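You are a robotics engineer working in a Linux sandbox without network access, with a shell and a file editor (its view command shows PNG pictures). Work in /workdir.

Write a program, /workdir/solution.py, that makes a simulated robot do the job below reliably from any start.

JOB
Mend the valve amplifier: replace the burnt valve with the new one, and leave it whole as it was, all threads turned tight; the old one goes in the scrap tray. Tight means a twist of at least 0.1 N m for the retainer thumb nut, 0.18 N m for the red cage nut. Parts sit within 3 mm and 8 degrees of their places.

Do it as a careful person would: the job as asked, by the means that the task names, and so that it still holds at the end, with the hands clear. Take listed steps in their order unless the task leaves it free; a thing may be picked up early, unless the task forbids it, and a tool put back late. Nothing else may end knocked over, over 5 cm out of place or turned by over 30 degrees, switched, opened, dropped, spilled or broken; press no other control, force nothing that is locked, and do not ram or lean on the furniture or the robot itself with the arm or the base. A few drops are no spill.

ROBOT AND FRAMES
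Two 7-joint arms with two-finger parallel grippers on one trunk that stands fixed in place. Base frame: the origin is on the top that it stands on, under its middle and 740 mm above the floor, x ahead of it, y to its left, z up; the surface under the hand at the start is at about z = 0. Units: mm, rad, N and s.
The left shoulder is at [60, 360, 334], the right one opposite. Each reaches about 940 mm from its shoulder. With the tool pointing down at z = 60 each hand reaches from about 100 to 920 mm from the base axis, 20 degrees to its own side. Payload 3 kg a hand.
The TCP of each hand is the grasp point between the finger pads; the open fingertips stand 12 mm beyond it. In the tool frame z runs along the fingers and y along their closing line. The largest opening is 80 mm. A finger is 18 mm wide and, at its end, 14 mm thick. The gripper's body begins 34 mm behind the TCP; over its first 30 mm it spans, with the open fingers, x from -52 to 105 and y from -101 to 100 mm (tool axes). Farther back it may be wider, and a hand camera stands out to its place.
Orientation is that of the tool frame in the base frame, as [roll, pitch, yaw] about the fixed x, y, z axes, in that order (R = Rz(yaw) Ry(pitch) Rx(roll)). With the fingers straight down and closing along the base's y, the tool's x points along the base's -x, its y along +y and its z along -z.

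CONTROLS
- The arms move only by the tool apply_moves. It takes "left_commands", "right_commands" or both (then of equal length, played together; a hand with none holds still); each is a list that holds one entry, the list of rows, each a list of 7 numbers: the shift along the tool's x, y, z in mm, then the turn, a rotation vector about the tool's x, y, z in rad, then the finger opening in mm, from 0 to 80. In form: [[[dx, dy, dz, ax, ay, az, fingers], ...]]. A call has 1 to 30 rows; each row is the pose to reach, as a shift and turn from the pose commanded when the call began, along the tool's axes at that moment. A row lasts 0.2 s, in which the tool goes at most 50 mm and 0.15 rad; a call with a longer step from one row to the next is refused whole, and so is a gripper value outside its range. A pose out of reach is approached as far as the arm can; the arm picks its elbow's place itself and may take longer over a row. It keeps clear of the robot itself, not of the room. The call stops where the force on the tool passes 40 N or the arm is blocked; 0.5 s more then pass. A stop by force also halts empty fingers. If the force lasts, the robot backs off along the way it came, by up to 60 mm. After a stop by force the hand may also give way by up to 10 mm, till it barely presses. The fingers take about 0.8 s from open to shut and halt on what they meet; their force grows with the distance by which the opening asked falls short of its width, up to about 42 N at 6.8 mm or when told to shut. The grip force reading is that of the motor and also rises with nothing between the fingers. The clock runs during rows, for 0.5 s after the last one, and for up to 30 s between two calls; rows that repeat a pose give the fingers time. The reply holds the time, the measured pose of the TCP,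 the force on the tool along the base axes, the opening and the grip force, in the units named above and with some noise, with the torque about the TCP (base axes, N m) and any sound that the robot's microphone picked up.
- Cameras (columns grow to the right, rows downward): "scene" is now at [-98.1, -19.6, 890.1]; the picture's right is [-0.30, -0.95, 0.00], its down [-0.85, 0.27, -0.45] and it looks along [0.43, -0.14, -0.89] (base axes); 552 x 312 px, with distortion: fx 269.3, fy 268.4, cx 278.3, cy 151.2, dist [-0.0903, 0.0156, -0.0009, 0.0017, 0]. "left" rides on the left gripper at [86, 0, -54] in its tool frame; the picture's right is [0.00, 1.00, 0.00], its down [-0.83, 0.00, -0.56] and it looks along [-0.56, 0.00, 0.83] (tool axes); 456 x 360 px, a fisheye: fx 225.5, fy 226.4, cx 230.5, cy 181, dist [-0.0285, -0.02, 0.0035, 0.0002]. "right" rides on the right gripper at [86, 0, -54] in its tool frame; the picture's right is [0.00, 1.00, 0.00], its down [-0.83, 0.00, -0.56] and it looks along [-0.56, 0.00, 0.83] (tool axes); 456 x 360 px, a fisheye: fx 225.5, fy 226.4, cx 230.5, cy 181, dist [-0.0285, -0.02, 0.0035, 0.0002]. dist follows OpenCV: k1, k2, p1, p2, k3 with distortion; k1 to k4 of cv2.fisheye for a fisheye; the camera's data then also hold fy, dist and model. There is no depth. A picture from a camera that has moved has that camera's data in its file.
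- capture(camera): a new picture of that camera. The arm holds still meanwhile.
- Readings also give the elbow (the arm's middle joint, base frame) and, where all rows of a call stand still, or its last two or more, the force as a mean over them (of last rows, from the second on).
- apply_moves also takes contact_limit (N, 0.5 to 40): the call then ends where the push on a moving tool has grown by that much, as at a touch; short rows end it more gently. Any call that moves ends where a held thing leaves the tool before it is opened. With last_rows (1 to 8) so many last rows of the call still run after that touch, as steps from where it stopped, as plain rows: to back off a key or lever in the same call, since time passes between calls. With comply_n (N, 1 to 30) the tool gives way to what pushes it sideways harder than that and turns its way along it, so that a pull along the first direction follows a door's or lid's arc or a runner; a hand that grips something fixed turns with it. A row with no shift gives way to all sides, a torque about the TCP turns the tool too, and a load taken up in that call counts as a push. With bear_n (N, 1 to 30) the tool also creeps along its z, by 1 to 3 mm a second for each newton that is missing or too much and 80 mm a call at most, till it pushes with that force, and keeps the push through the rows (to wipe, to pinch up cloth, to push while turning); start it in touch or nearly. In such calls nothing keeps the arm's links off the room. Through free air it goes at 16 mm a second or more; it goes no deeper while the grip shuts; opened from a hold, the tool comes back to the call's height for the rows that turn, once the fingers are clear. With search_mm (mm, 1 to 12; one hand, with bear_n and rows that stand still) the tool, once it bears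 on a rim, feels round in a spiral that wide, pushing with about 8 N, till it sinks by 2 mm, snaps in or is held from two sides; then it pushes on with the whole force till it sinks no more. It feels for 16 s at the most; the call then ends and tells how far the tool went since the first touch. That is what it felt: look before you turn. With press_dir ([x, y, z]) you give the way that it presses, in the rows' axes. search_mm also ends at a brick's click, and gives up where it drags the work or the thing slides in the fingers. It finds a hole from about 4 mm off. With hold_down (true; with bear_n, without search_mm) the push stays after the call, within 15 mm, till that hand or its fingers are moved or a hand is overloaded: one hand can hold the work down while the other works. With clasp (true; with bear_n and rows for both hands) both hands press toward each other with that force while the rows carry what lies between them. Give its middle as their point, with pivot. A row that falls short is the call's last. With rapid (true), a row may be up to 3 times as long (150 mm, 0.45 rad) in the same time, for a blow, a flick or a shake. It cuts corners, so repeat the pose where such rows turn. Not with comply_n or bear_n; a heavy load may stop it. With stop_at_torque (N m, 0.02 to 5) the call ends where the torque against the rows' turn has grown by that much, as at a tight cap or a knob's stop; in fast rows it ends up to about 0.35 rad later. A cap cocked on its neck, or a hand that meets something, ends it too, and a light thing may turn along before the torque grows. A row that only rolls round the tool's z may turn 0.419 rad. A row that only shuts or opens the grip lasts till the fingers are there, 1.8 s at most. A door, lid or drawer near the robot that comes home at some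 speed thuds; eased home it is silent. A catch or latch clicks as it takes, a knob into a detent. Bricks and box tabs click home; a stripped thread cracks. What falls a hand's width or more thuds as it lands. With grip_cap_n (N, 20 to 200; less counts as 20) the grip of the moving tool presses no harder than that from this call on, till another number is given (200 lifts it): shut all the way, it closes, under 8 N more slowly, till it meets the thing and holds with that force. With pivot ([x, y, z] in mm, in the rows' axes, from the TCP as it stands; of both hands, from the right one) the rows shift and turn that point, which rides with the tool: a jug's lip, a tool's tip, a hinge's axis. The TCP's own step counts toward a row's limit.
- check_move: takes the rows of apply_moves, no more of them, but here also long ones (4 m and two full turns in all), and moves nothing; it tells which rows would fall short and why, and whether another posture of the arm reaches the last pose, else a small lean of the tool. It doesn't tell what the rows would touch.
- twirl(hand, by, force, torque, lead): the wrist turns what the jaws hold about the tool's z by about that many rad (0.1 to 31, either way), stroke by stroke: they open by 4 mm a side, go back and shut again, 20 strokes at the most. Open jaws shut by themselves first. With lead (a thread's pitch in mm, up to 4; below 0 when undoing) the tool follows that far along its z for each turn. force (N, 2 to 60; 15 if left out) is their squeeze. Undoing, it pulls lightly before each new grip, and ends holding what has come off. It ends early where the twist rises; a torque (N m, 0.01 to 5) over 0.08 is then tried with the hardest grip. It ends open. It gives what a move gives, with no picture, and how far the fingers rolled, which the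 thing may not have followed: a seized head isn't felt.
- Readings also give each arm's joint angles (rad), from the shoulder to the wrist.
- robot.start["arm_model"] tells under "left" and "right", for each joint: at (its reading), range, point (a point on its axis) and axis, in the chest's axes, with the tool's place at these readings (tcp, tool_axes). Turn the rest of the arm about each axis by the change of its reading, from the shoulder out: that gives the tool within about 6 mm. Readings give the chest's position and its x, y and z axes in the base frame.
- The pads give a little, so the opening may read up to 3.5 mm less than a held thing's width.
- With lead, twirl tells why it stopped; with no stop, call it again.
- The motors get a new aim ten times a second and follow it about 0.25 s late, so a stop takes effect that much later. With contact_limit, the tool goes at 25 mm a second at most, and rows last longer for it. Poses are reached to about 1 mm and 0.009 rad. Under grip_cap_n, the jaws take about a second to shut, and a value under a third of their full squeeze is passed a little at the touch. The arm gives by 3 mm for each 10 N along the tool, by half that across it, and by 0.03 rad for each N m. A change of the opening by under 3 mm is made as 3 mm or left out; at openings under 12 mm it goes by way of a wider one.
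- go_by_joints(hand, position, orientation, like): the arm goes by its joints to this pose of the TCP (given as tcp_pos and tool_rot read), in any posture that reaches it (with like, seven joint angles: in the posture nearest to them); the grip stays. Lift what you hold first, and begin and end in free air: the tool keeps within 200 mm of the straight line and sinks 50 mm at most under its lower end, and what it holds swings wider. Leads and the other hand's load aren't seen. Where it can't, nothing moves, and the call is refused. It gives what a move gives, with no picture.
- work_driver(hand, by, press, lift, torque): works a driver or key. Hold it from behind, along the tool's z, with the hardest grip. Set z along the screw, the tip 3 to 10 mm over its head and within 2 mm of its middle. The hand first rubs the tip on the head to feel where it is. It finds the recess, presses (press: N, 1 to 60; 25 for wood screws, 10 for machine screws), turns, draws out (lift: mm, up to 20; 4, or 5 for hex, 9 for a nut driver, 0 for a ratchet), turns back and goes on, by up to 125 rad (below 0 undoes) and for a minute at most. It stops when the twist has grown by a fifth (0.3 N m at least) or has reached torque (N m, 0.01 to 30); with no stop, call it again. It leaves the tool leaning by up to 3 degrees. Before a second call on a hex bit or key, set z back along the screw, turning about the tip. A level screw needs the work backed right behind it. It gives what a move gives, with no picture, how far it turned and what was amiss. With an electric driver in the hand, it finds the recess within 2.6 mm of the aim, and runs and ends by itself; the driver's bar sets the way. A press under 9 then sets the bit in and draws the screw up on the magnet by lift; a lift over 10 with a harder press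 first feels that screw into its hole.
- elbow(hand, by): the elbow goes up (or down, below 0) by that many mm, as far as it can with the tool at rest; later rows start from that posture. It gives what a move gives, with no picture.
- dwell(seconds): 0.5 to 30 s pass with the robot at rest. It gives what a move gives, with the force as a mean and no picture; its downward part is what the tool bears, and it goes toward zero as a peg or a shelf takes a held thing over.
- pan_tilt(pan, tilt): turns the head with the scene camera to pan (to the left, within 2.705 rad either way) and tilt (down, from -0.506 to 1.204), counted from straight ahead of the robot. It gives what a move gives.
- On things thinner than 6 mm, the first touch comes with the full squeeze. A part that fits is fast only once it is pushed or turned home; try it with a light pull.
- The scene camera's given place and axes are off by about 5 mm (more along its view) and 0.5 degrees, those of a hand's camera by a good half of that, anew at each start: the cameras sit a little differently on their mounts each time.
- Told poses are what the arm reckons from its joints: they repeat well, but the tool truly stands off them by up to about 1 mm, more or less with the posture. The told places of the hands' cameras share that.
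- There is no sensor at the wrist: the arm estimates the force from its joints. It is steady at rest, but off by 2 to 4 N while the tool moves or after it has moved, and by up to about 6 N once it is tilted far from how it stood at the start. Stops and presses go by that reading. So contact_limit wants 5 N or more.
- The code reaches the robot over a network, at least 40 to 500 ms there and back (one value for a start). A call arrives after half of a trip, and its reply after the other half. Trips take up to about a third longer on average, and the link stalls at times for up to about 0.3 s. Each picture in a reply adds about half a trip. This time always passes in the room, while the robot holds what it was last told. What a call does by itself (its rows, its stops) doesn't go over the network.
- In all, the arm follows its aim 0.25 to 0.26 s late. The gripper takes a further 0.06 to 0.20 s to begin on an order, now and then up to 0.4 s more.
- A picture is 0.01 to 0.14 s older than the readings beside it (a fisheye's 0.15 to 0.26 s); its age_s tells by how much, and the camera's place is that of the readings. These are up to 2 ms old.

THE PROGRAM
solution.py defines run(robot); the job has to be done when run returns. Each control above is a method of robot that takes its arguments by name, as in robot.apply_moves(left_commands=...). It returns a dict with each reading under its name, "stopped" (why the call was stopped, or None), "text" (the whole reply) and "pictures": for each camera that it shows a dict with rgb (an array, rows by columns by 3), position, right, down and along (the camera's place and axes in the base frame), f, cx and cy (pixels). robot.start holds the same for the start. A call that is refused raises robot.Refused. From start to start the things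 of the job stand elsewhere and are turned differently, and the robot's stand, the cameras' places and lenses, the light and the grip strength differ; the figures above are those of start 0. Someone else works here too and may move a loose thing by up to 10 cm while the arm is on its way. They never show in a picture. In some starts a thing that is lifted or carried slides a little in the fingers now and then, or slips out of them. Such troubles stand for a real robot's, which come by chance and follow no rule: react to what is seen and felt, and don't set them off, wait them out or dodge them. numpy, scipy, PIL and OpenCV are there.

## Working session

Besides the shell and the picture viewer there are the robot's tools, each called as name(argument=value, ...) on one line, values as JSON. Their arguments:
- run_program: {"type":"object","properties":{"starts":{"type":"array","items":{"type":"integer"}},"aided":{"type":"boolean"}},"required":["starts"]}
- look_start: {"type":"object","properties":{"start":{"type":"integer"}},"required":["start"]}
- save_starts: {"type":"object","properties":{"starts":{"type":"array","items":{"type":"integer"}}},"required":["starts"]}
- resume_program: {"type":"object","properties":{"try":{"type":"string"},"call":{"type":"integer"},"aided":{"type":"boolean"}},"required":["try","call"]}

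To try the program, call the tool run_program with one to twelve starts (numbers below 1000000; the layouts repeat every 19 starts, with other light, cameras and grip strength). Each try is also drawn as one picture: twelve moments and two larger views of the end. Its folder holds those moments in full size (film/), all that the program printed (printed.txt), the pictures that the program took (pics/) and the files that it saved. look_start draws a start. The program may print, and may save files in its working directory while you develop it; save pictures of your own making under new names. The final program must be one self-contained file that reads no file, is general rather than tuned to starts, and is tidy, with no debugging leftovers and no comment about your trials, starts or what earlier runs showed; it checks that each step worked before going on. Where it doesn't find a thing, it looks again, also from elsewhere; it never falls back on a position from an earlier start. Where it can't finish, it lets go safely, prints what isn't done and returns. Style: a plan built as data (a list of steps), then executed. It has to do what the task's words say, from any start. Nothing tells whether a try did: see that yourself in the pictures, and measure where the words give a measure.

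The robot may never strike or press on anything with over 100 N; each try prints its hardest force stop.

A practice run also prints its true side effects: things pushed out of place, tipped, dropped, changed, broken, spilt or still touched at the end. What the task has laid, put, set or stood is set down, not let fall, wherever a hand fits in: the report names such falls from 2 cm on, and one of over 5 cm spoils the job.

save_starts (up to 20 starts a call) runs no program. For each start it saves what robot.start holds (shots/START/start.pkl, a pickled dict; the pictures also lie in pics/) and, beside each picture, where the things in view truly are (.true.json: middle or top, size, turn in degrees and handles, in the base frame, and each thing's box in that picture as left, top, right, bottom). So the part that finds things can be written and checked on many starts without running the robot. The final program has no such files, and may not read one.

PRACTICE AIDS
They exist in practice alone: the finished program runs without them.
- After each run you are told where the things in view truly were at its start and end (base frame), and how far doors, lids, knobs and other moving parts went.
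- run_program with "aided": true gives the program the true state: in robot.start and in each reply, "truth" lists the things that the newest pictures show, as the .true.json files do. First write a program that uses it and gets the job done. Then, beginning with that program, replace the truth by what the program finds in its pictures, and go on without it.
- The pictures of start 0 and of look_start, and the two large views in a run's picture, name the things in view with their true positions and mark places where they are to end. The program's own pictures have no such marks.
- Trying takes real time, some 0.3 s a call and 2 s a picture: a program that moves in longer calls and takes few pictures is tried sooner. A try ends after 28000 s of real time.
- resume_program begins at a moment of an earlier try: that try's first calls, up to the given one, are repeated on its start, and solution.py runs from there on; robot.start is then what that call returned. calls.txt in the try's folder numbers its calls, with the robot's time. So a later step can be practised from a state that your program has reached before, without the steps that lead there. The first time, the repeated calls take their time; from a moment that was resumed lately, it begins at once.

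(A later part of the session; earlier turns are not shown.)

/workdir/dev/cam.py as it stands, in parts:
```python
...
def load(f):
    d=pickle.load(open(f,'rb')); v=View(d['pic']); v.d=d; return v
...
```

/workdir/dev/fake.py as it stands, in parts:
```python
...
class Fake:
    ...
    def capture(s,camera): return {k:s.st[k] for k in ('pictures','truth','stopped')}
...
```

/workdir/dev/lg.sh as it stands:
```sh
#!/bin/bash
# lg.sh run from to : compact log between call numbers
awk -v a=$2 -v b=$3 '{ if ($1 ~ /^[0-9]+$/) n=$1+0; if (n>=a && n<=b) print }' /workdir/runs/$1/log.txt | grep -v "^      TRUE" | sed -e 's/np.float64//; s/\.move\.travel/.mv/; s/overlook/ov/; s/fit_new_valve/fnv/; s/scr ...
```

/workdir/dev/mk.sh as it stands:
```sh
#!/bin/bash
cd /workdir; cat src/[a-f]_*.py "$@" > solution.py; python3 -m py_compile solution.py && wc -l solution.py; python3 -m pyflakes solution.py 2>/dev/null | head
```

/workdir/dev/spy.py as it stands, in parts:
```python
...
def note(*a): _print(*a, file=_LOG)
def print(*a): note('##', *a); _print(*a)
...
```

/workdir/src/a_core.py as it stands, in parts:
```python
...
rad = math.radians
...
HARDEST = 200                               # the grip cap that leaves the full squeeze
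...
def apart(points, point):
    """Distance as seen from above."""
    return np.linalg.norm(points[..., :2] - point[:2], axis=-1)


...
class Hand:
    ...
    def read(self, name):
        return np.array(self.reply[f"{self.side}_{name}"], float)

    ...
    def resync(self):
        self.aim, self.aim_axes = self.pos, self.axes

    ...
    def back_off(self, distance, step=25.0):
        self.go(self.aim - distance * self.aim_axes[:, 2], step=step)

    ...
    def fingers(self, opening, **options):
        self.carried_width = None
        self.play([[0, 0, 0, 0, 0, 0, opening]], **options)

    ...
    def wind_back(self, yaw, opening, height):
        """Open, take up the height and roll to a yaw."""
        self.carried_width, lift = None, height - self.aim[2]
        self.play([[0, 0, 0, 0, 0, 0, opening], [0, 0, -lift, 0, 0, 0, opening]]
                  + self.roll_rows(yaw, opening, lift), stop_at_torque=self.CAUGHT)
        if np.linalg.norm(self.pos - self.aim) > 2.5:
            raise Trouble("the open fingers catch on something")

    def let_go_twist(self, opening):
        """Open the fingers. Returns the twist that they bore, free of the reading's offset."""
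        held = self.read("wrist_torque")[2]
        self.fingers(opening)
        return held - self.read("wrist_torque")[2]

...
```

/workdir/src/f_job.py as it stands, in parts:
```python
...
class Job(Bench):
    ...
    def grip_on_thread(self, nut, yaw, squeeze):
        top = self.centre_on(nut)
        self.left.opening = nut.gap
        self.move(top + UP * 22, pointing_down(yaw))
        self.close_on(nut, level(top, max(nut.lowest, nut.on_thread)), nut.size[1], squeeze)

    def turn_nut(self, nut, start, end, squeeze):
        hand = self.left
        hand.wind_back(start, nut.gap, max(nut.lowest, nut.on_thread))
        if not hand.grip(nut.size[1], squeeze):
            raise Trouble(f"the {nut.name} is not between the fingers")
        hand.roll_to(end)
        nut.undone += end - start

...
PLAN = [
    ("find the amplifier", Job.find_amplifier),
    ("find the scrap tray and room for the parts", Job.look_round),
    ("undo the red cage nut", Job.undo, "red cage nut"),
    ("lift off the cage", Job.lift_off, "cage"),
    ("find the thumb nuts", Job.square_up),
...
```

View /workdir/start0/pics/000_scene.png

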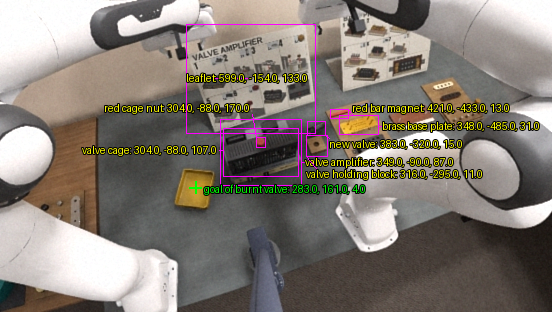

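```bash
cd /workdir; ls runs/014_start0 | grep -v '^c[0-9]' ; ls runs/014_start0/film; cat runs/014_start0/printed.txt | head -30; python3 -c "
import pickle
L=pickle.load(open('dev/layouts.pkl','rb'))
print(type(L)); 
k=list(L.keys())[0] if isinstance(L,dict) else 0
print(L[k])
"
```

```text
calls.txt
film
film.png
log.txt
pics
printed.txt
solution.py
00_0s.png
01_62s.png
02_96s.png
03_167s.png
04_241s.png
05_378s.png
06_521s.png
07_760s.png
08_889s.png
09_1094s.png
10_1283s.png
11_1507s.png
Mishap: the left hand lost what it held.
Mishap: the left hand lost what it held.
The amplifier is mended.
<class 'dict'>
(array([304., -88.]), (79, -232, -68), {'valve cage': {'name': 'valve cage', 'centre': [304.0, -88.0, 107.0], 'size': [224.0, 54.0, 109.0], 'yaw': -90.0, 'tilt': 0, 'foot_top_z': [52.0, 161.0], 'box': [28, -60, 214, 31]}, 'new valve': {'name': 'new valve', 'centre': [383.0, -320.0, 15.0], 'size': [32.0, 32.0, 85.0], 'yaw': -158.0, 'tilt': 93, 'foot_top_z': [-8.0, 38.0], 'box': [36, 20, 72, 58]}, 'red cage nut': {'name': 'red cage nut', 'centre': [304.0, -88.0, 170.0], 'size': [28.0, 28.0, 17.0], 'yaw': -90.0, 'tilt': 0, 'foot_top_z': [161.0, 178.0]}, 'burnt valve': {'name': 'burnt valve', 'centre': [304.0, -153.0, 96.0], 'size': [32.0, 32.0, 85.0], 'yaw': -90.0, 'tilt': 0, 'foot_top_z': [53.0, 139.0], 'box': [75, -35, 117, -5]}, 'leaflet': {'name': 'leaflet', 'centre': [599.0, -154.0, 133.0], 'size': [420.0, 193.0, 265.0], 'yaw': -87.0, 'tilt': 0, 'foot_top_z': [0.0, 265.0], 'box': [1, 55, 234, 256]}, 'valve amplifier': {'name': 'valve amplifier', 'centre': [349.0, -90.0, 87.0], 'size': [250.0, 175.0, 174.0], 'yaw': -90.0, 'tilt': 0, 'foot_top_z': [0.0, 174.0], 'box': [36, -60, 224, 70]}, 'red bar magnet': {'name': 'red bar magnet', 'centre': [421.0, -433.0, 13.0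], 'size': [74.0, 11.0, 10.0], 'yaw': -90.0, 'tilt': 0, 'foot_top_z': [8.0, 18.0], 'box': [17, 61, 38, 78]}, 'valve holding block': {'name': 'valve holding block', 'centre': [316.0, -295.0, 11.0], 'size': [60.0, 60.0, 21.0], 'yaw': -90.0, 'tilt': 0, 'foot_top_z': [0.0, 21.0], 'box': [33, -18, 93, 40]}, 'brass base plate': {'name': 'brass base plate', 'centre': [348.0, -485.0, 31.0], 'size': [144.0, 50.0, 32.0], 'yaw': -90.0, 'tilt': 0, 'foot_top_z': [15.0, 47.0], 'box': [12, 24, 41, 62]}})
```

```bash
cd /workdir; grep -l twirl runs/*/calls.txt; grep -h twirl runs/*/calls.txt | head -20 | cut -c1-200; grep -h -i -A1 "twirl\|rolled" runs/00*/printed.txt | cut -c1-400 | head -40
```

```text
runs/004_start0/calls.txt
runs/005_start0/calls.txt
runs/006_start0/calls.txt
runs/006_start2/calls.txt
runs/007_start0/calls.txt
runs/008_start0/calls.txt
8 43.5 s twirl
10 119.8 s twirl
8 43.5 s twirl
10 119.8 s twirl
11 192.5 s twirl
45 110.6 s twirl
46 101.3 s twirl
45 110.6 s twirl
45 110.6 s twirl
TWIRL {'by': -6.28, 'force': 25, 'lead': -1.0} ['t: 43.5', 'fingers rolled: -6.283', 'strokes: 3']
 t 43.5 left [303.6, -87.4, 176.4] [-3.141, -0.003, 3.138] F [-0.1, 2.2, 0.7] T [-0.06, 0.06, -0.01] w 42.3 0.1 q [0.696, 0.136, 0.372, 2.358, -0.077, 0.66, 1.124] stop None
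--
TWIRL {'by': -31, 'force': 25, 'lead': -1.0} ['t: 119.8', 'fingers rolled: -16.232', 'strokes: 6']
 t 119.8 left [304.0, -87.1, 178.4] [3.136, 0.015, -2.627] F [0.6, 1.4, -1.1] T [-0.04, 0.07, 0.03] w 42.3 0.1 q [0.702, 0.133, 0.37, 2.353, -0.101, 0.672, 1.663] stop None
--
fingers rolled: -16.232
strokes: 6
TWIRL {'by': -31, 'force': 25, 'lead': -1.0} {'stopped': 'it has come off its thread and is still held', 't': 192.5, 'fingers rolled': -15.708, 'strokes': 6}
 t 192.5 left [303.7, -87.4, 186.5] [3.126, 0.017, -2.636] F [-0.6, 1.5, 0.7] T [0.02, -0.12, -0.13] w 27.3 23.7 q [0.682, 0.12, 0.391, 2.342, -0.098, 0.705, 1.653] stop it has come off its thread and is still held
--
fingers rolled: -15.708
strokes: 6
--
TWIRL {'by': -12, 'force': 25, 'lead': -1.0} {'stopped': 'it has come off its thread and is still held', 't': 110.6, 'fingers rolled': -8.203, 'strokes': 3}
 t 110.6 left [304.5, -87.5, 185.7] [3.138, -0.002, -2.601] F [-2.4, 0.8, -2.1] T [0.06, -0.21, -0.18] w 25.9 23.2 q [0.714, 0.115, 0.356, 2.351, -0.061, 0.686, 1.655] stop it has come off its thread and is still held
--
TWIRL {'by': -12, 'force': 25, 'lead': -1.0} {'stopped': 'it has come off its thread and is still held', 't': 101.3, 'fingers rolled': -8.203, 'strokes': 3}
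 t 101.3 left [304.6, 12.6, 186.5] [3.138, 0.003, -2.37] F [0.7, 1.2, -2.6] T [-0.14, 0.02, -0.06] w 27.5 21.3 q [0.396, -0.134, 0.576, 2.63, 0.119, 0.632, 1.644] stop it has come off its thread and is still held
```

```bash
cd /workdir; grep -n "cr" runs/015_start12/log.txt | head -0; dev/lg.sh 015_start12 30 130 150 | grep -v "PIC\|> sight\|> match" | head -90
```

```text
30 t69 _swings L [450.1 120.0 530.5] yaw -20 F [0.7 -0.6 -0.7] Tz -0.12 w 80.0 0.0   
  UP [ 0.009 -0.337  0.44   1.88   0.14   1.573  0.073] [0. 0. 0.] -20.000000000000078
31 t73 _swings.travel L [449.9 149.7 459.9] yaw -90 F [-2.0 -1.0 0.1] Tz 0.08 w 80.0 0.0   
32 t76 _swings L [450.0 90.4 455.3] yaw -90 tilt 90 F [-2.3 1.7 2.6] Tz 0.33 w 80.0 0.0   
SW -1 -90 [ 0.497 -0.389 -0.267  2.552  1.637  1.306 -2.194] [0. 0. 0.] [0. 0. 0.] [ 29.7 400.9 657. ] z of: [1.396 -4.189]|chest position: [0.1 0.1 3
33 t78 _swings L [449.9 0.3 454.7] yaw -90 tilt 60 F [1.1 0.1 1.6] Tz 0.06 w 80.0 0.0   
  P 30 [ 0.52  -0.335  0.03   2.344  1.241  0.904 -1.742] [-0.  0. -0.] [ 0. -0.  0.]
34 t80 _swings L [449.8 -0.4 455.6] yaw -90 tilt 105 F [0.7 1.4 2.8] Tz -0.02 w 80.0 0.1   
  P -15 [ 0.59  -0.201 -0.169  2.501  2.033  1.426 -2.403] [-0. -0.  1.] [ 0.  0. -0.]
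35 t81 _swings L [450.2 90.4 454.7] yaw -90 tilt 90 F [0.5 -0.6 2.7] Tz 0.09 w 80.0 0.1   
36 t84 _swings L [450.2 120.4 530.7] yaw -135 F [-0.8 -1.4 1.6] Tz -0.02 w 80.0 0.2   
  UP [ 0.374 -0.305  0.145  1.885  0.047  1.56  -1.848] [0. 0. 1.] -134.99999999999994
37 t86 _swings.travel L [450.3 150.0 459.8] yaw -150 F [-0.3 -0.3 0.4] Tz 0.19 w 80.0 0.0   
38 t90 _swings L [450.4 90.4 455.6] yaw -90 tilt 90 F [1.8 2.0 3.4] Tz 0.06 w 80.0 0.0   
SW -1 -150 [ 0.487 -0.386 -0.258  2.55   1.641  1.314 -2.197] [0. 0. 1.] [0.01 0.   0.  ] [ 30.  400.1 657.1] z of: [1.396 -4.189]|chest position: [0.
39 t91 _swings L [450.1 0.4 454.7] yaw -90 tilt 60 F [2.2 -0.6 0.9] Tz -0.16 w 80.0 0.0   
  P 30 [ 0.51  -0.335  0.038  2.346  1.246  0.906 -1.742] [ 0.  0. -0.] [ 0. -0.  0.]
40 t93 _swings L [450.1 0.3 455.2] yaw -91 tilt 105 F [1.4 1.3 2.8] Tz -0.01 w 80.0 0.0   
  P -15 [ 0.578 -0.195 -0.162  2.498  2.023  1.436 -2.403] [0. 0. 0.] [-0.  0. -0.]
41 t94 _swings L [450.3 90.2 455.4] yaw -90 tilt 90 F [1.7 -0.6 2.0] Tz 0.03 w 80.0 0.1   
42 t97 _swings L [450.5 119.9 530.2] yaw -135 F [-1.9 -0.9 0.1] Tz -0.05 w 80.0 0.0   
  UP [ 0.363 -0.304  0.154  1.885  0.049  1.559 -1.845] [ 0. -0.  0.] -134.99999999999994
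44 t103 _crack.grip_on_thread.centre_on.ov.mv L [351.9 -36.2 243.7] yaw -45 tilt 15 F [-2.8 -1.8 0.3] Tz -0.17 w 80.0 0.0   
46 t106 _crack.grip_on_thread.mv L [303.8 12.2 200.5] yaw -55 F [-0.9 -0.2 -0.4] Tz 0.16 w 38.4 0.1   
47 t108 _crack.grip_on_thread.close_on.settle L [303.7 12.1 200.5] yaw -55 F [1.8 0.9 -0.9] Tz -0.08 w 38.4 0.1   
48 t109 _crack.grip_on_thread.close_on.settle L [303.6 11.8 199.9] yaw -55 F [-0.4 -0.7 1.7] Tz 0.08 w 38.4 0.1   
49 t111 _crack.grip_on_thread.close_on.feel L [303.7 12.5 175.0] yaw -55 F [0.7 0.5 2.5] Tz 0.09 w 38.4 0.0 CL8  
50 t113 _crack.grip_on_thread.close_on.grip.fingers L [303.7 12.4 175.2] yaw -55 F [1.1 0.7 2.5] Tz 0.03 w 26.9 16.5 cap20  
51 t114 _crack.turn_nut.wind_back L [303.6 12.4 175.1] yaw -55 F [1.9 0.5 2.2] Tz 0.18 w 38.0 0.0   
52 t116 _crack.turn_nut.grip.fingers L [303.6 12.4 175.1] yaw -55 F [1.8 0.6 2.3] Tz 0.17 w 27.1 17.3 cap20  
53 t117 _crack.turn_nut.roll_to L [303.8 12.2 175.0] yaw -101 F [-0.4 -0.4 0.9] Tz 0.18 w 25.9 16.8   
54 t118 _crack.outer.let_go_twist.fingers L [303.8 12.2 174.9] yaw -101 F [-1.2 0.2 0.9] Tz 0.03 w 37.8 0.0   
   > let_go_twist 0.15
55 t120 _crack.turn_nut.wind_back L [304.0 12.5 175.5] yaw -55 F [1.0 -0.4 0.2] Tz 0.06 w 37.8 0.0   
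56 t121 _crack.turn_nut.grip.fingers L [303.7 12.3 175.4] yaw -55 F [1.4 0.2 0.7] Tz 0.23 w 25.7 17.2 cap20  
57 t122 _crack.turn_nut.roll_to L [303.6 12.3 175.4] yaw -101 F [2.0 -1.1 0.6] Tz -0.02 w 26.8 17.3   
58 t124 _crack.outer.let_go_twist.fingers L [303.6 12.3 175.4] yaw -101 F [1.9 -1.5 0.1] Tz 0.05 w 37.8 0.0   
   > let_go_twist -0.07
59 t125 _crack.turn_nut.wind_back L [303.4 12.3 175.4] yaw -55 F [1.1 0.0 1.7] Tz -0.03 w 37.8 0.1   
60 t126 _crack.turn_nut.grip.fingers L [303.6 12.4 175.4] yaw -55 F [1.4 0.4 1.1] Tz -0.16 w 26.9 17.0 cap20  
61 t128 _crack.turn_nut.roll_to L [303.6 12.5 175.4] yaw -101 F [0.4 0.9 1.2] Tz -0.12 w 26.8 17.3   
62 t129 _crack.outer.let_go_twist.fingers L [303.6 12.5 175.3] yaw -101 F [-0.2 1.2 1.2] Tz -0.08 w 37.8 0.0   
   > let_go_twist -0.04
63 t130 _crack.turn_nut.wind_back L [303.2 12.4 175.4] yaw -55 F [1.3 -1.8 0.3] Tz 0.01 w 37.8 0.0   
64 t132 _crack.turn_nut.grip.fingers L [303.5 12.5 175.4] yaw -55 F [-0.3 0.7 0.1] Tz 0.05 w 26.7 26.8 cap30  
65 t133 _crack.turn_nut.roll_to L [303.6 12.5 175.5] yaw -101 F [-0.7 0.0 2.4] Tz 0.13 w 26.9 26.9   
66 t134 _crack.outer.let_go_twist.fingers L [303.5 12.5 175.4] yaw -101 F [-0.9 -0.7 1.8] Tz 0.14 w 38.0 0.1   
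   > let_go_twist -0.01
67 t135 _crack.turn_nut.wind_back L [303.3 12.5 175.4] yaw -55 F [-0.4 -1.1 0.6] Tz 0.04 w 38.0 0.1   
68 t137 _crack.turn_nut.grip.fingers L [303.5 12.5 175.4] yaw -55 F [0.4 -1.2 -0.3] Tz 0.04 w 26.9 26.4 cap30  
69 t138 _crack.turn_nut.roll_to L [303.5 12.5 175.5] yaw -101 F [3.8 -0.2 1.3] Tz -0.03 w 26.9 25.6   
70 t139 _crack.outer.let_go_twist.fingers L [303.5 12.5 175.4] yaw -101 F [0.9 -1.3 1.4] Tz -0.02 w 38.0 0.0   
   > let_go_twist -0.01
71 t141 _crack.turn_nut.wind_back L [303.4 12.5 175.4] yaw -55 F [1.9 -1.8 1.8] Tz 0.01 w 38.0 0.1   
72 t142 _crack.turn_nut.grip.fingers L [303.5 12.4 175.4] yaw -55 F [0.2 -2.4 2.3] Tz -0.13 w 26.9 26.5 cap30  
73 t144 _crack.turn_nut.roll_to L [303.3 12.3 175.4] yaw -101 F [-0.5 -2.4 2.0] Tz 0.05 w 27.1 25.6   
74 t145 _crack.outer.let_go_twist.fingers L [303.2 12.4 175.3] yaw -101 F [-0.7 -1.6 1.8] Tz -0.01 w 38.1 0.0   
   > let_go_twist 0.06
75 t146 _crack.turn_nut.wind_back L [303.2 12.4 175.3] yaw -54 F [-1.4 -1.0 1.2] Tz 0.14 w 38.1 0.1   
76 t147 _crack.turn_nut.grip.fingers L [303.4 12.5 175.3] yaw -55 F [-0.2 -0.2 0.9] Tz -0.01 w 27.1 26.2 cap30  
77 t149 _crack.turn_nut.roll_to L [303.1 12.2 175.3] yaw -101 F [-0.1 -0.7 3.0] Tz 0.27 w 27.2 24.5   
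78 t150 _crack.outer.let_go_twist.fingers L [303.2 12.2 175.3] yaw -101 F [-0.3 -0.7 2.9] Tz 0.17 w 38.2 0.1   
   > let_go_twist 0.1
79 t151 _crack.turn_nut.wind_back L [303.2 12.3 175.3] yaw -55 F [0.0 -1.5 1.9] Tz -0.03 w 38.2 0.1   
80 t152 _crack.turn_nut.grip.fingers L [303.2 12.3 175.2] yaw -55 F [0.4 -1.3 2.0] Tz 0.07 w 26.9 46.3 cap200  
81 t153 _crack.turn_nut.roll_to L [303.2 12.5 175.2] yaw -92 F [-0.6 0.9 1.7] Tz -0.23 w 25.3 45.4  STOP row 2 the torque grew by the amount asked
      TEXT left joints allow a turn about the tool's z of: [2.967 -2.793] | stopped in row 2 the torque grew by the amount asked
## Mishap: stopped in row 2 the torque grew by the amount asked
82 t154 free_hands.release.fingers L [303.1 12.4 175.3] yaw -92 F [-1.5 0.4 0.7] Tz 0.07 w 29.3 0.0  STOP row 1 the force on the tool passed its limit
      TEXT left joints allow a turn about the tool's z of: [2.967 -2.793] | stops so far: 1 the hardest at 40 N | stopped in row 1 the force on the to
## Mishap while freeing the hands: stopped in row 1 the force on the tool passed its limit at 40 N (the readings are from after the stop)
83 t155 free_hands.fingers L [303.1 12.4 175.3] yaw -92 F [-1.6 0.4 0.7] Tz 0.07 w 41.2 0.1   
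      TEXT left joints allow a turn about the tool's z of: [2.967 -2.793] | stops so far: 1 the hardest at 40 N
84 t156 free_hands.back_off L [302.9 12.9 205.4] yaw -92 F [-0.6 -0.7 0.2] Tz -0.15 w 41.2 0.1   
86 t160 _crack.grip_on_thread.centre_on.ov.mv L [351.9 -36.2 243.1] yaw -45 tilt 15 F [-2.3 -1.7 -1.0] Tz -0.09 w 41.2 0.1   
88 t163 _crack.grip_on_thread.mv L [302.6 13.7 199.9] yaw -55 F [-1.2 -0.1 0.6] Tz 0.12 w 38.3 0.0   
89 t164 _crack.grip_on_thread.close_on.settle L [302.6 13.7 200.1] yaw -55 F [-1.5 -0.1 -0.8] Tz 0.29 w 38.3 0.0   
90 t165 _crack.grip_on_thread.close_on.settle L [302.7 13.5 199.8] yaw -55 F [-1.0 -1.0 1.7] Tz 0.21 w 38.3 0.1   
91 t167 _crack.grip_on_thread.close_on.feel L [302.5 12.8 174.7] yaw -55 F [1.1 -0.2 0.3] Tz 0.1 w 38.3 0.1 CL8  
92 t169 _crack.grip_on_thread.close_on.grip.fingers L [303.0 13.0 175.4] yaw -55 F [-0.3 0.2 1.1] Tz 0.27 w 26.7 16.6 cap20  
93 t170 _crack.turn_nut.wind_back L [302.9 13.0 175.4] yaw -55 F [-0.6 -0.3 1.7] Tz 0.14 w 37.7 0.0   
94 t172 _crack.turn_nut.grip.fingers L [303.0 13.0 175.4] yaw -55 F [-0.3 -0.7 1.6] Tz 0.14 w 26.7 16.9 cap20  
95 t173 _crack.turn_nut.roll_to L [303.3 13.5 175.6] yaw -101 F [5.2 -1.2 -0.3] Tz 0.08 w 26.9 17.6   
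96 t174 _crack.outer.let_go_twist.fingers L [302.3 12.8 175.5] yaw -101 F [-1.2 -0.2 -0.5] Tz 0.08 w 37.8 0.0   
   > let_go_twist 0.0
97 t175 _crack.turn_nut.wind_back L [302.4 12.9 175.5] yaw -55 F [-0.5 -0.2 0.4] Tz 0.04 w 37.8 0.0   
98 t177 _crack.turn_nut.grip.fingers L [302.7 13.0 175.5] yaw -55 F [-0.7 0.5 1.6] Tz 0.13 w 26.7 16.7 cap20  
99 t178 _crack.turn_nut.roll_to L [303.1 13.2 175.3] yaw -101 F [0.9 -0.7 0.6] Tz 0.2 w 26.7 20.8   
100 t179 _crack.outer.let_go_twist.fingers L [302.3 12.8 175.3] yaw -101 F [-0.3 0.3 0.5] Tz -0.02 w 37.7 0.2   
   > let_go_twist 0.22
```

```bash
cd /workdir; cat > dev/x3.py <<'EOF'
def _ny(job, nut, tag):
    r = job.robot.r.capture(camera='left')
    p = job.left.pos
    ts = [t for t in r['truth'] if 'nut' in t['name'] and apart(np.array(t['centre']), p) < 12]
    note('NUT', tag, [(t['centre'], t['yaw']) for t in ts])
def _tw(job, **kw):
    L = job.left
    L.reply = job.robot.twirl(hand='left', **kw); L.resync(); L.opening = float(L.read('grip_width')); L.carried_width = None
    note('   TWIRL', kw, [l for l in L.reply['text'].splitlines() if not _re.match(r'^(left_[a-z_ ]+|right_[a-z_ ]+|chest [a-z]+|head pan, tilt): ', l)])
def _exp(job, name):
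    nut = job.parts[name]; L = job.left
    s = job.yaw - rad(60)
    job.grip_on_thread(nut, s, 20); L.fingers(nut.gap)
    _ny(job, nut, 'delivered')
    job.turn_nut(nut, s - 1.0, s + 0.2, HARDEST); L.let_go_twist(nut.gap); _ny(job, nut, 'loosened')
    for k in range(12):
        try:
            job.turn_nut(nut, s, s - 0.17, HARDEST)
        except Trouble as e: note('EXC', e)
        L.let_go_twist(nut.gap); _ny(job, nut, 'step %d' % k)
    for tq in (1.0, 1.4, 1.4, 2.0):
        try:
            job.turn_nut(nut, s - 1.0, s + 0.2, HARDEST); L.let_go_twist(nut.gap); _ny(job, nut, 'loosened')
            L.wind_back(s, nut.gap, max(nut.lowest, nut.seated))
            for again in range(3):
                _tw(job, by=0.9, force=20, torque=tq * nut.tight, lead=nut.pitch); _ny(job, nut, 'twirled %.2f' % (tq * nut.tight))
                L.wind_back(s, nut.gap, max(nut.lowest, nut.seated))
        except Trouble as e: note('EXC', e)
    nut.undone = 0
    L.back_off(30)
PLAN[:] = [PLAN[0], PLAN[1], ('r', _exp, 'red cage nut'), PLAN[2], PLAN[3], PLAN[4], ('t', _exp, 'outer thumb nut'), PLAN[-1]]
EOF
dev/mk.sh dev/spy.py dev/x3.py
```

```text
1530 solution.py
```

run_program(starts=[12,4], aided=true)

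```text
start 12: the program ran to its end; ended at 695 s after 368 calls; force stops 0; side effects: none; picture: runs/016_start12/film.png
truly, at the start (base frame, mm): valve cage middle [304.0, 12.0, 107.0], turned -90.0 degrees; new valve middle [226.0, -14.0, 15.0], turned -8.0 degrees; red cage nut middle [304.0, 12.0, 170.0], turned -90.0 degrees; burnt valve middle [304.0, -53.0, 96.0], turned -90.0 degrees; scrap top [318.0, 279.0, 4.0], turned -102.0 degrees; leaflet middle [590.0, -46.0, 133.0], turned -84.0 degrees
truly, at the end (base frame, mm): valve retainer middle [303.0, -53.0, 139.0], turned -90.0 degrees; valve cage middle [574.0, 553.0, 55.0], turned 0.0 degrees; new valve middle [226.0, -14.0, 15.0], turned -8.0 degrees; retainer thumb nut middle [303.0, -22.0, 142.0], turned -90.0 degrees; retainer thumb nut middle [303.0, -84.0, 142.0], turned -112.0 degrees; red cage nut middle [443.0, 421.0, 9.0], turned 159.0 degrees; burnt valve middle [303.0, -53.0, 96.0], turned -90.0 degrees; scrap top [318.0, 279.0, 4.0], turned -102.0 degrees; valve amplifier middle [348.0, 10.0, 87.0], turned -90.0 degrees; valve amplifier tone knob middle [253.0, 15.0, 32.0], turned to 0.0 degrees (shut 0.0, open 300.0); valve holding block middle [316.0, -195.0, 11.0], turned -90.0 degrees; valve amplifier volume knob middle [253.0, 72.0, 32.0], turned to 0.0 degrees (shut 0.0, open 300.0); leaflet middle [590.0, -46.0, 133.0], turned -84.0 degrees; red bar magnet middle [421.0, -333.0, 13.0], turned -90.0 degrees; pickup cover middle [248.0, -385.0, 25.0], turned -90.0 degrees; brass base plate middle [348.0, -385.0, 31.0], turned -90.0 degrees
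truly, parts that move: valve amplifier tone knob turns from 0 (shut) to 300 (open) degrees: 0 at the start, 0 to 0 on the way, 0 at the end; valve amplifier volume knob turns from 0 (shut) to 300 (open) degrees: 0 at the start, 0 to 0 on the way, 0 at the end
The amplifier is mended.

start 4: the program ran to its end; ended at 718 s after 374 calls; force stops 0; side effects: none; picture: runs/016_start4/film.png
truly, at the start (base frame, mm): valve cage middle [304.0, -38.0, 107.0], turned -90.0 degrees; new valve middle [212.0, -113.0, 15.0], turned -80.0 degrees; red cage nut middle [304.0, -38.0, 170.0], turned -90.0 degrees; burnt valve middle [304.0, -103.0, 96.0], turned -90.0 degrees; scrap top [359.0, 206.0, 4.0], turned -100.0 degrees; leaflet middle [590.0, 3.0, 133.0], turned -87.0 degrees; red bar magnet middle [421.0, -383.0, 13.0], turned -90.0 degrees; leaflet middle [620.0, -660.0, 133.0], turned -90.0 degrees; blue bar magnet middle [421.0, -487.0, 13.0], turned -90.0 degrees; brass base plate middle [348.0, -435.0, 31.0], turned -90.0 degrees
truly, at the end (base frame, mm): valve retainer middle [304.0, -103.0, 139.0], turned -90.0 degrees; valve cage middle [573.0, 502.0, 55.0], turned 0.0 degrees; new valve middle [212.0, -113.0, 15.0], turned -80.0 degrees; retainer thumb nut middle [304.0, -72.0, 142.0], turned -90.0 degrees; retainer thumb nut middle [304.0, -134.0, 142.0], turned -112.0 degrees; red cage nut middle [443.0, 370.0, 9.0], turned 79.0 degrees; burnt valve middle [304.0, -103.0, 96.0], turned -90.0 degrees; scrap top [359.0, 206.0, 4.0], turned -100.0 degrees; valve amplifier middle [348.0, -40.0, 87.0], turned -90.0 degrees; valve amplifier tone knob middle [253.0, -35.0, 32.0], turned to 0.0 degrees (shut 0.0, open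 300.0); valve holding block middle [316.0, -245.0, 11.0], turned -90.0 degrees; valve amplifier volume knob middle [253.0, 22.0, 32.0], turned to 0.0 degrees (shut 0.0, open 300.0); leaflet middle [590.0, 3.0, 133.0], turned -87.0 degrees; pickup cover middle [248.0, -435.0, 25.0], turned -90.0 degrees; brass base plate middle [348.0, -435.0, 31.0], turned -90.0 degrees; red bar magnet middle [421.0, -383.0, 13.0], turned -90.0 degrees
truly, parts that move: valve amplifier tone knob turns from 0 (shut) to 300 (open) degrees: 0 at the start, 0 to 0 on the way, 0 at the end; valve amplifier volume knob turns from 0 (shut) to 300 (open) degrees: 0 at the start, 0 to 0 on the way, 0 at the end
The amplifier is mended.
```

```bash
cd /workdir; for r in 016_start12 016_start4; do echo == $r; grep -E "^NUT|let_go_twist -?[0-9]|TWIRL|EXC" runs/$r/log.txt | sed -e "s/'force': 20, //; s/{'by': 0.9, //" | cut -c1-260 | awk '/let_go_twist/{t=$3; next} /^NUT/{print $0, "tw", t; t=""; next} {print}' ; done | head -150
```

```text
== 016_start12
NUT delivered [([304.0, 12.0, 170.0], -90.0)] tw 
NUT loosened [([304.0, 12.0, 170.0], -25.0)] tw -0.07
NUT step 0 [([304.0, 12.0, 170.0], -35.0)] tw -0.06
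NUT step 1 [([304.0, 12.0, 170.0], -45.0)] tw 0.01
NUT step 2 [([304.0, 12.0, 170.0], -51.0)] tw -0.01
NUT step 3 [([304.0, 12.0, 170.0], -60.0)] tw -0.03
NUT step 4 [([304.0, 12.0, 170.0], -70.0)] tw -0.01
NUT step 5 [([304.0, 12.0, 170.0], -79.0)] tw 0.0
NUT step 6 [([304.0, 12.0, 170.0], -90.0)] tw 0.12
NUT step 7 [([304.0, 12.0, 170.0], -94.0)] tw -0.23
NUT step 8 [([304.0, 12.0, 170.0], -101.0)] tw 0.16
NUT step 9 [([304.0, 12.0, 170.0], -110.0)] tw 0.22
NUT step 10 [([304.0, 12.0, 170.0], -120.0)] tw 0.29
NUT step 11 [([304.0, 12.0, 170.0], -129.0)] tw 0.63
NUT loosened [([304.0, 12.0, 170.0], -71.0)] tw 0.05
   TWIRL 'torque': 0.18, 'lead': 1.0} ['t: 133.9', 'fingers rolled: 0.698', 'strokes: 2', 'stopped: the twist at the wrist rose to the torque asked for']
NUT twirled 0.18 [([304.0, 12.0, 170.0], -110.0)] tw 
   TWIRL 'torque': 0.18, 'lead': 1.0} ['t: 149.4', 'fingers rolled: 0.576', 'strokes: 2', 'stopped: the twist at the wrist rose to the torque asked for']
NUT twirled 0.18 [([304.0, 12.0, 170.0], -118.0)] tw 
   TWIRL 'torque': 0.18, 'lead': 1.0} ['t: 165.8', 'fingers rolled: 0.611', 'strokes: 2', 'stopped: the twist at the wrist rose to the torque asked for']
NUT twirled 0.18 [([304.0, 12.0, 170.0], -120.0)] tw 
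NUT loosened [([304.0, 12.0, 170.0], -51.0)] tw 0.04
   TWIRL 'torque': 0.252, 'lead': 1.0} ['t: 180.2', 'fingers rolled: 0.908', 'strokes: 1']
NUT twirled 0.25 [([304.0, 12.0, 170.0], -90.0)] tw 
   TWIRL 'torque': 0.252, 'lead': 1.0} ['t: 195.7', 'fingers rolled: 0.332', 'strokes: 2', 'stopped: the twist at the wrist rose to the torque asked for']
NUT twirled 0.25 [([304.0, 12.0, 170.0], -112.0)] tw 
   TWIRL 'torque': 0.252, 'lead': 1.0} ['t: 213.1', 'fingers rolled: 0.908', 'strokes: 2']
NUT twirled 0.25 [([304.0, 12.0, 170.0], -118.0)] tw 
NUT loosened [([304.0, 12.0, 170.0], -49.0)] tw 0.03
   TWIRL 'torque': 0.252, 'lead': 1.0} ['t: 227.8', 'fingers rolled: 0.908', 'strokes: 1']
NUT twirled 0.25 [([304.0, 12.0, 170.0], -90.0)] tw 
   TWIRL 'torque': 0.252, 'lead': 1.0} ['t: 243.2', 'fingers rolled: 0.332', 'strokes: 2', 'stopped: the twist at the wrist rose to the torque asked for']
NUT twirled 0.25 [([304.0, 12.0, 170.0], -115.0)] tw 
   TWIRL 'torque': 0.252, 'lead': 1.0} ['t: 261.0', 'fingers rolled: 0.908', 'strokes: 2']
NUT twirled 0.25 [([304.0, 12.0, 170.0], -123.0)] tw 
NUT loosened [([304.0, 12.0, 170.0], -71.0)] tw -0.08
   TWIRL 'torque': 0.36, 'lead': 1.0} ['t: 276.0', 'fingers rolled: 0.908', 'strokes: 1']
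NUT twirled 0.36 [([304.0, 12.0, 170.0], -112.0)] tw 
   TWIRL 'torque': 0.36, 'lead': 1.0} ['t: 293.2', 'fingers rolled: 0.908', 'strokes: 2']
NUT twirled 0.36 [([304.0, 12.0, 170.0], -125.0)] tw 
   TWIRL 'torque': 0.36, 'lead': 1.0} ['t: 303.2', 'fingers rolled: 0.908', 'strokes: 1']
NUT twirled 0.36 [([304.0, 12.0, 170.0], -125.0)] tw 
NUT delivered [([304.0, -84.0, 142.0], -90.0)] tw 
NUT loosened [([304.0, -84.0, 143.0], -25.0)] tw 0.02
NUT step 0 [([304.0, -84.0, 143.0], -35.0)] tw 0.02
NUT step 1 [([304.0, -84.0, 143.0], -47.0)] tw -0.02
NUT step 2 [([304.0, -84.0, 143.0], -49.0)] tw -0.16
NUT step 3 [([304.0, -84.0, 143.0], -59.0)] tw -0.02
NUT step 4 [([304.0, -84.0, 143.0], -69.0)] tw -0.02
NUT step 5 [([304.0, -84.0, 143.0], -79.0)] tw -0.01
NUT step 6 [([304.0, -84.0, 142.0], -91.0)] tw 0.03
NUT step 7 [([304.0, -84.0, 142.0], -94.0)] tw -0.04
NUT step 8 [([304.0, -84.0, 142.0], -95.0)] tw 0.01
NUT step 9 [([304.0, -84.0, 142.0], -95.0)] tw -0.05
NUT step 10 [([304.0, -84.0, 142.0], -95.0)] tw -0.14
NUT step 11 [([304.0, -84.0, 142.0], -95.0)] tw -0.08
NUT loosened [([304.0, -84.0, 143.0], -27.0)] tw 0.0
   TWIRL 'torque': 0.1, 'lead': 0.8} ['t: 530.8', 'fingers rolled: 0.908', 'strokes: 1']
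NUT twirled 0.10 [([304.0, -84.0, 142.0], -81.0)] tw 
   TWIRL 'torque': 0.1, 'lead': 0.8} ['t: 545.3', 'fingers rolled: 0.175', 'strokes: 2', 'stopped: the twist at the wrist rose to the torque asked for']
NUT twirled 0.10 [([304.0, -84.0, 142.0], -105.0)] tw 
   TWIRL 'torque': 0.1, 'lead': 0.8} ['t: 559.8', 'fingers rolled: 0.332', 'strokes: 2', 'stopped: the twist at the wrist rose to the torque asked for']
NUT twirled 0.10 [([304.0, -84.0, 142.0], -109.0)] tw 
NUT loosened [([304.0, -84.0, 143.0], -41.0)] tw 0.15
   TWIRL 'torque': 0.13999999999999999, 'lead': 0.8} ['t: 573.9', 'fingers rolled: 0.908', 'strokes: 1']
NUT twirled 0.14 [([304.0, -84.0, 142.0], -89.0)] tw 
   TWIRL 'torque': 0.13999999999999999, 'lead': 0.8} ['t: 588.3', 'fingers rolled: 0.419', 'strokes: 2', 'stopped: the twist at the wrist rose to the torque asked for']
NUT twirled 0.14 [([304.0, -84.0, 142.0], -108.0)] tw 
   TWIRL 'torque': 0.13999999999999999, 'lead': 0.8} ['t: 605.1', 'fingers rolled: 0.908', 'strokes: 2']
NUT twirled 0.14 [([304.0, -84.0, 142.0], -111.0)] tw 
NUT loosened [([303.0, -84.0, 143.0], -42.0)] tw 0.01
   TWIRL 'torque': 0.13999999999999999, 'lead': 0.8} ['t: 619.1', 'fingers rolled: 0.908', 'strokes: 1']
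NUT twirled 0.14 [([303.0, -84.0, 142.0], -90.0)] tw 
   TWIRL 'torque': 0.13999999999999999, 'lead': 0.8} ['t: 634.0', 'fingers rolled: 0.401', 'strokes: 2', 'stopped: the twist at the wrist rose to the torque asked for']
NUT twirled 0.14 [([303.0, -84.0, 142.0], -108.0)] tw 
   TWIRL 'torque': 0.13999999999999999, 'lead': 0.8} ['t: 650.4', 'fingers rolled: 0.908', 'strokes: 2']
NUT twirled 0.14 [([303.0, -84.0, 142.0], -110.0)] tw 
NUT loosened [([303.0, -84.0, 143.0], -41.0)] tw 0.03
   TWIRL 'torque': 0.2, 'lead': 0.8} ['t: 665.0', 'fingers rolled: 0.908', 'strokes: 1']
NUT twirled 0.20 [([303.0, -84.0, 142.0], -89.0)] tw 
   TWIRL 'torque': 0.2, 'lead': 0.8} ['t: 681.6', 'fingers rolled: 0.908', 'strokes: 2']
NUT twirled 0.20 [([303.0, -84.0, 142.0], -112.0)] tw 
   TWIRL 'torque': 0.2, 'lead': 0.8} ['t: 690.5', 'fingers rolled: 0.908', 'strokes: 1']
NUT twirled 0.20 [([303.0, -84.0, 142.0], -112.0)] tw 
== 016_start4
NUT delivered [([304.0, -38.0, 170.0], -90.0)] tw 
NUT loosened [([304.0, -38.0, 170.0], -25.0)] tw 0.01
NUT step 0 [([304.0, -38.0, 170.0], -35.0)] tw -0.02
NUT step 1 [([304.0, -38.0, 170.0], -45.0)] tw 0.02
NUT step 2 [([304.0, -38.0, 170.0], -50.0)] tw -0.03
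NUT step 3 [([304.0, -38.0, 170.0], -59.0)] tw 0.04
NUT step 4 [([304.0, -38.0, 170.0], -69.0)] tw -0.08
NUT step 5 [([304.0, -38.0, 170.0], -78.0)] tw 0.01
NUT step 6 [([304.0, -38.0, 170.0], -90.0)] tw -0.01
NUT step 7 [([304.0, -38.0, 170.0], -94.0)] tw -0.1
NUT step 8 [([304.0, -38.0, 170.0], -100.0)] tw -0.03
NUT step 9 [([304.0, -38.0, 170.0], -110.0)] tw 0.2
NUT step 10 [([304.0, -38.0, 170.0], -119.0)] tw 0.36
NUT step 11 [([304.0, -38.0, 170.0], -129.0)] tw 0.41
NUT loosened [([304.0, -38.0, 170.0], -71.0)] tw -0.02
   TWIRL 'torque': 0.18, 'lead': 1.0} ['t: 140.3', 'fingers rolled: 0.698', 'strokes: 2', 'stopped: the twist at the wrist rose to the torque asked for']
NUT twirled 0.18 [([304.0, -38.0, 170.0], -111.0)] tw 
   TWIRL 'torque': 0.18, 'lead': 1.0} ['t: 157.6', 'fingers rolled: 0.908', 'strokes: 2']
NUT twirled 0.18 [([304.0, -38.0, 170.0], -113.0)] tw 
   TWIRL 'torque': 0.18, 'lead': 1.0} ['t: 174.0', 'fingers rolled: 0.576', 'strokes: 2', 'stopped: the twist at the wrist rose to the torque asked for']
NUT twirled 0.18 [([304.0, -38.0, 170.0], -117.0)] tw 
NUT loosened [([304.0, -38.0, 170.0], -48.0)] tw -0.05
   TWIRL 'torque': 0.252, 'lead': 1.0} ['t: 189.6', 'fingers rolled: 0.908', 'strokes: 1']
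NUT twirled 0.25 [([304.0, -38.0, 170.0], -90.0)] tw 
   TWIRL 'torque': 0.252, 'lead': 1.0} ['t: 205.6', 'fingers rolled: 0.314', 'strokes: 2', 'stopped: the twist at the wrist rose to the torque asked for']
NUT twirled 0.25 [([304.0, -38.0, 170.0], -115.0)] tw 
   TWIRL 'torque': 0.252, 'lead': 1.0} ['t: 222.9', 'fingers rolled: 0.908', 'strokes: 2']
NUT twirled 0.25 [([304.0, -38.0, 170.0], -119.0)] tw 
NUT loosened [([304.0, -38.0, 170.0], -50.0)] tw -0.04
   TWIRL 'torque': 0.252, 'lead': 1.0} ['t: 237.8', 'fingers rolled: 0.908', 'strokes: 1']
NUT twirled 0.25 [([304.0, -38.0, 170.0], -90.0)] tw 
   TWIRL 'torque': 0.252, 'lead': 1.0} ['t: 253.7', 'fingers rolled: 0.332', 'strokes: 2', 'stopped: the twist at the wrist rose to the torque asked for']
NUT twirled 0.25 [([304.0, -38.0, 170.0], -115.0)] tw 
   TWIRL 'torque': 0.252, 'lead': 1.0} ['t: 271.1', 'fingers rolled: 0.908', 'strokes: 2']
NUT twirled 0.25 [([304.0, -38.0, 170.0], -123.0)] tw 
NUT loosened [([304.0, -38.0, 170.0], -71.0)] tw 0.06
   TWIRL 'torque': 0.36, 'lead': 1.0} ['t: 286.9', 'fingers rolled: 0.908', 'strokes: 1']
NUT twirled 0.36 [([304.0, -38.0, 170.0], -112.0)] tw 
   TWIRL 'torque': 0.36, 'lead': 1.0} ['t: 304.3', 'fingers rolled: 0.908', 'strokes: 2']
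NUT twirled 0.36 [([304.0, -38.0, 170.0], -125.0)] tw 
   TWIRL 'torque': 0.36, 'lead': 1.0} ['t: 314.3', 'fingers rolled: 0.908', 'strokes: 1']
NUT twirled 0.36 [([304.0, -38.0, 170.0], -126.0)] tw 
NUT delivered [([304.0, -134.0, 142.0], -90.0)] tw 
NUT loosened [([304.0, -134.0, 143.0], -25.0)] tw 0.0
NUT step 0 [([304.0, -134.0, 143.0], -35.0)] tw -0.03
NUT step 1 [([304.0, -134.0, 143.0], -46.0)] tw -0.02
NUT step 2 [([304.0, -134.0, 143.0], -47.0)] tw -0.01
NUT step 3 [([304.0, -134.0, 143.0], -49.0)] tw -0.02
NUT step 4 [([304.0, -134.0, 143.0], -59.0)] tw -0.01
NUT step 5 [([304.0, -134.0, 143.0], -68.0)] tw 0.01
NUT step 6 [([304.0, -134.0, 143.0], -79.0)] tw -0.03
NUT step 7 [([304.0, -134.0, 142.0], -91.0)] tw 0.01
NUT step 8 [([304.0, -134.0, 142.0], -94.0)] tw 0.03
NUT step 9 [([304.0, -134.0, 142.0], -94.0)] tw 0.02
NUT step 10 [([304.0, -134.0, 142.0], -94.0)] tw -0.04
NUT step 11 [([304.0, -134.0, 142.0], -95.0)] tw 0.02
NUT loosened [([304.0, -134.0, 143.0], -25.0)] tw 0.01
   TWIRL 'torque': 0.1, 'lead': 0.8} ['t: 558.7', 'fingers rolled: 0.908', 'strokes: 1']
NUT twirled 0.10 [([304.0, -134.0, 143.0], -77.0)] tw 
   TWIRL 'torque': 0.1, 'lead': 0.8} ['t: 572.8', 'fingers rolled: 0.175', 'strokes: 2', 'stopped: the twist at the wrist rose to the torque asked for']
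NUT twirled 0.10 [([304.0, -134.0, 142.0], -105.0)] tw 
   TWIRL 'torque': 0.1, 'lead': 0.8} ['t: 587.2', 'fingers rolled: 0.332', 'strokes: 2', 'stopped: the twist at the wrist rose to the torque asked for']
NUT twirled 0.10 [([304.0, -134.0, 142.0], -109.0)] tw 
NUT loosened [([304.0, -134.0, 143.0], -40.0)] tw 0.03
```

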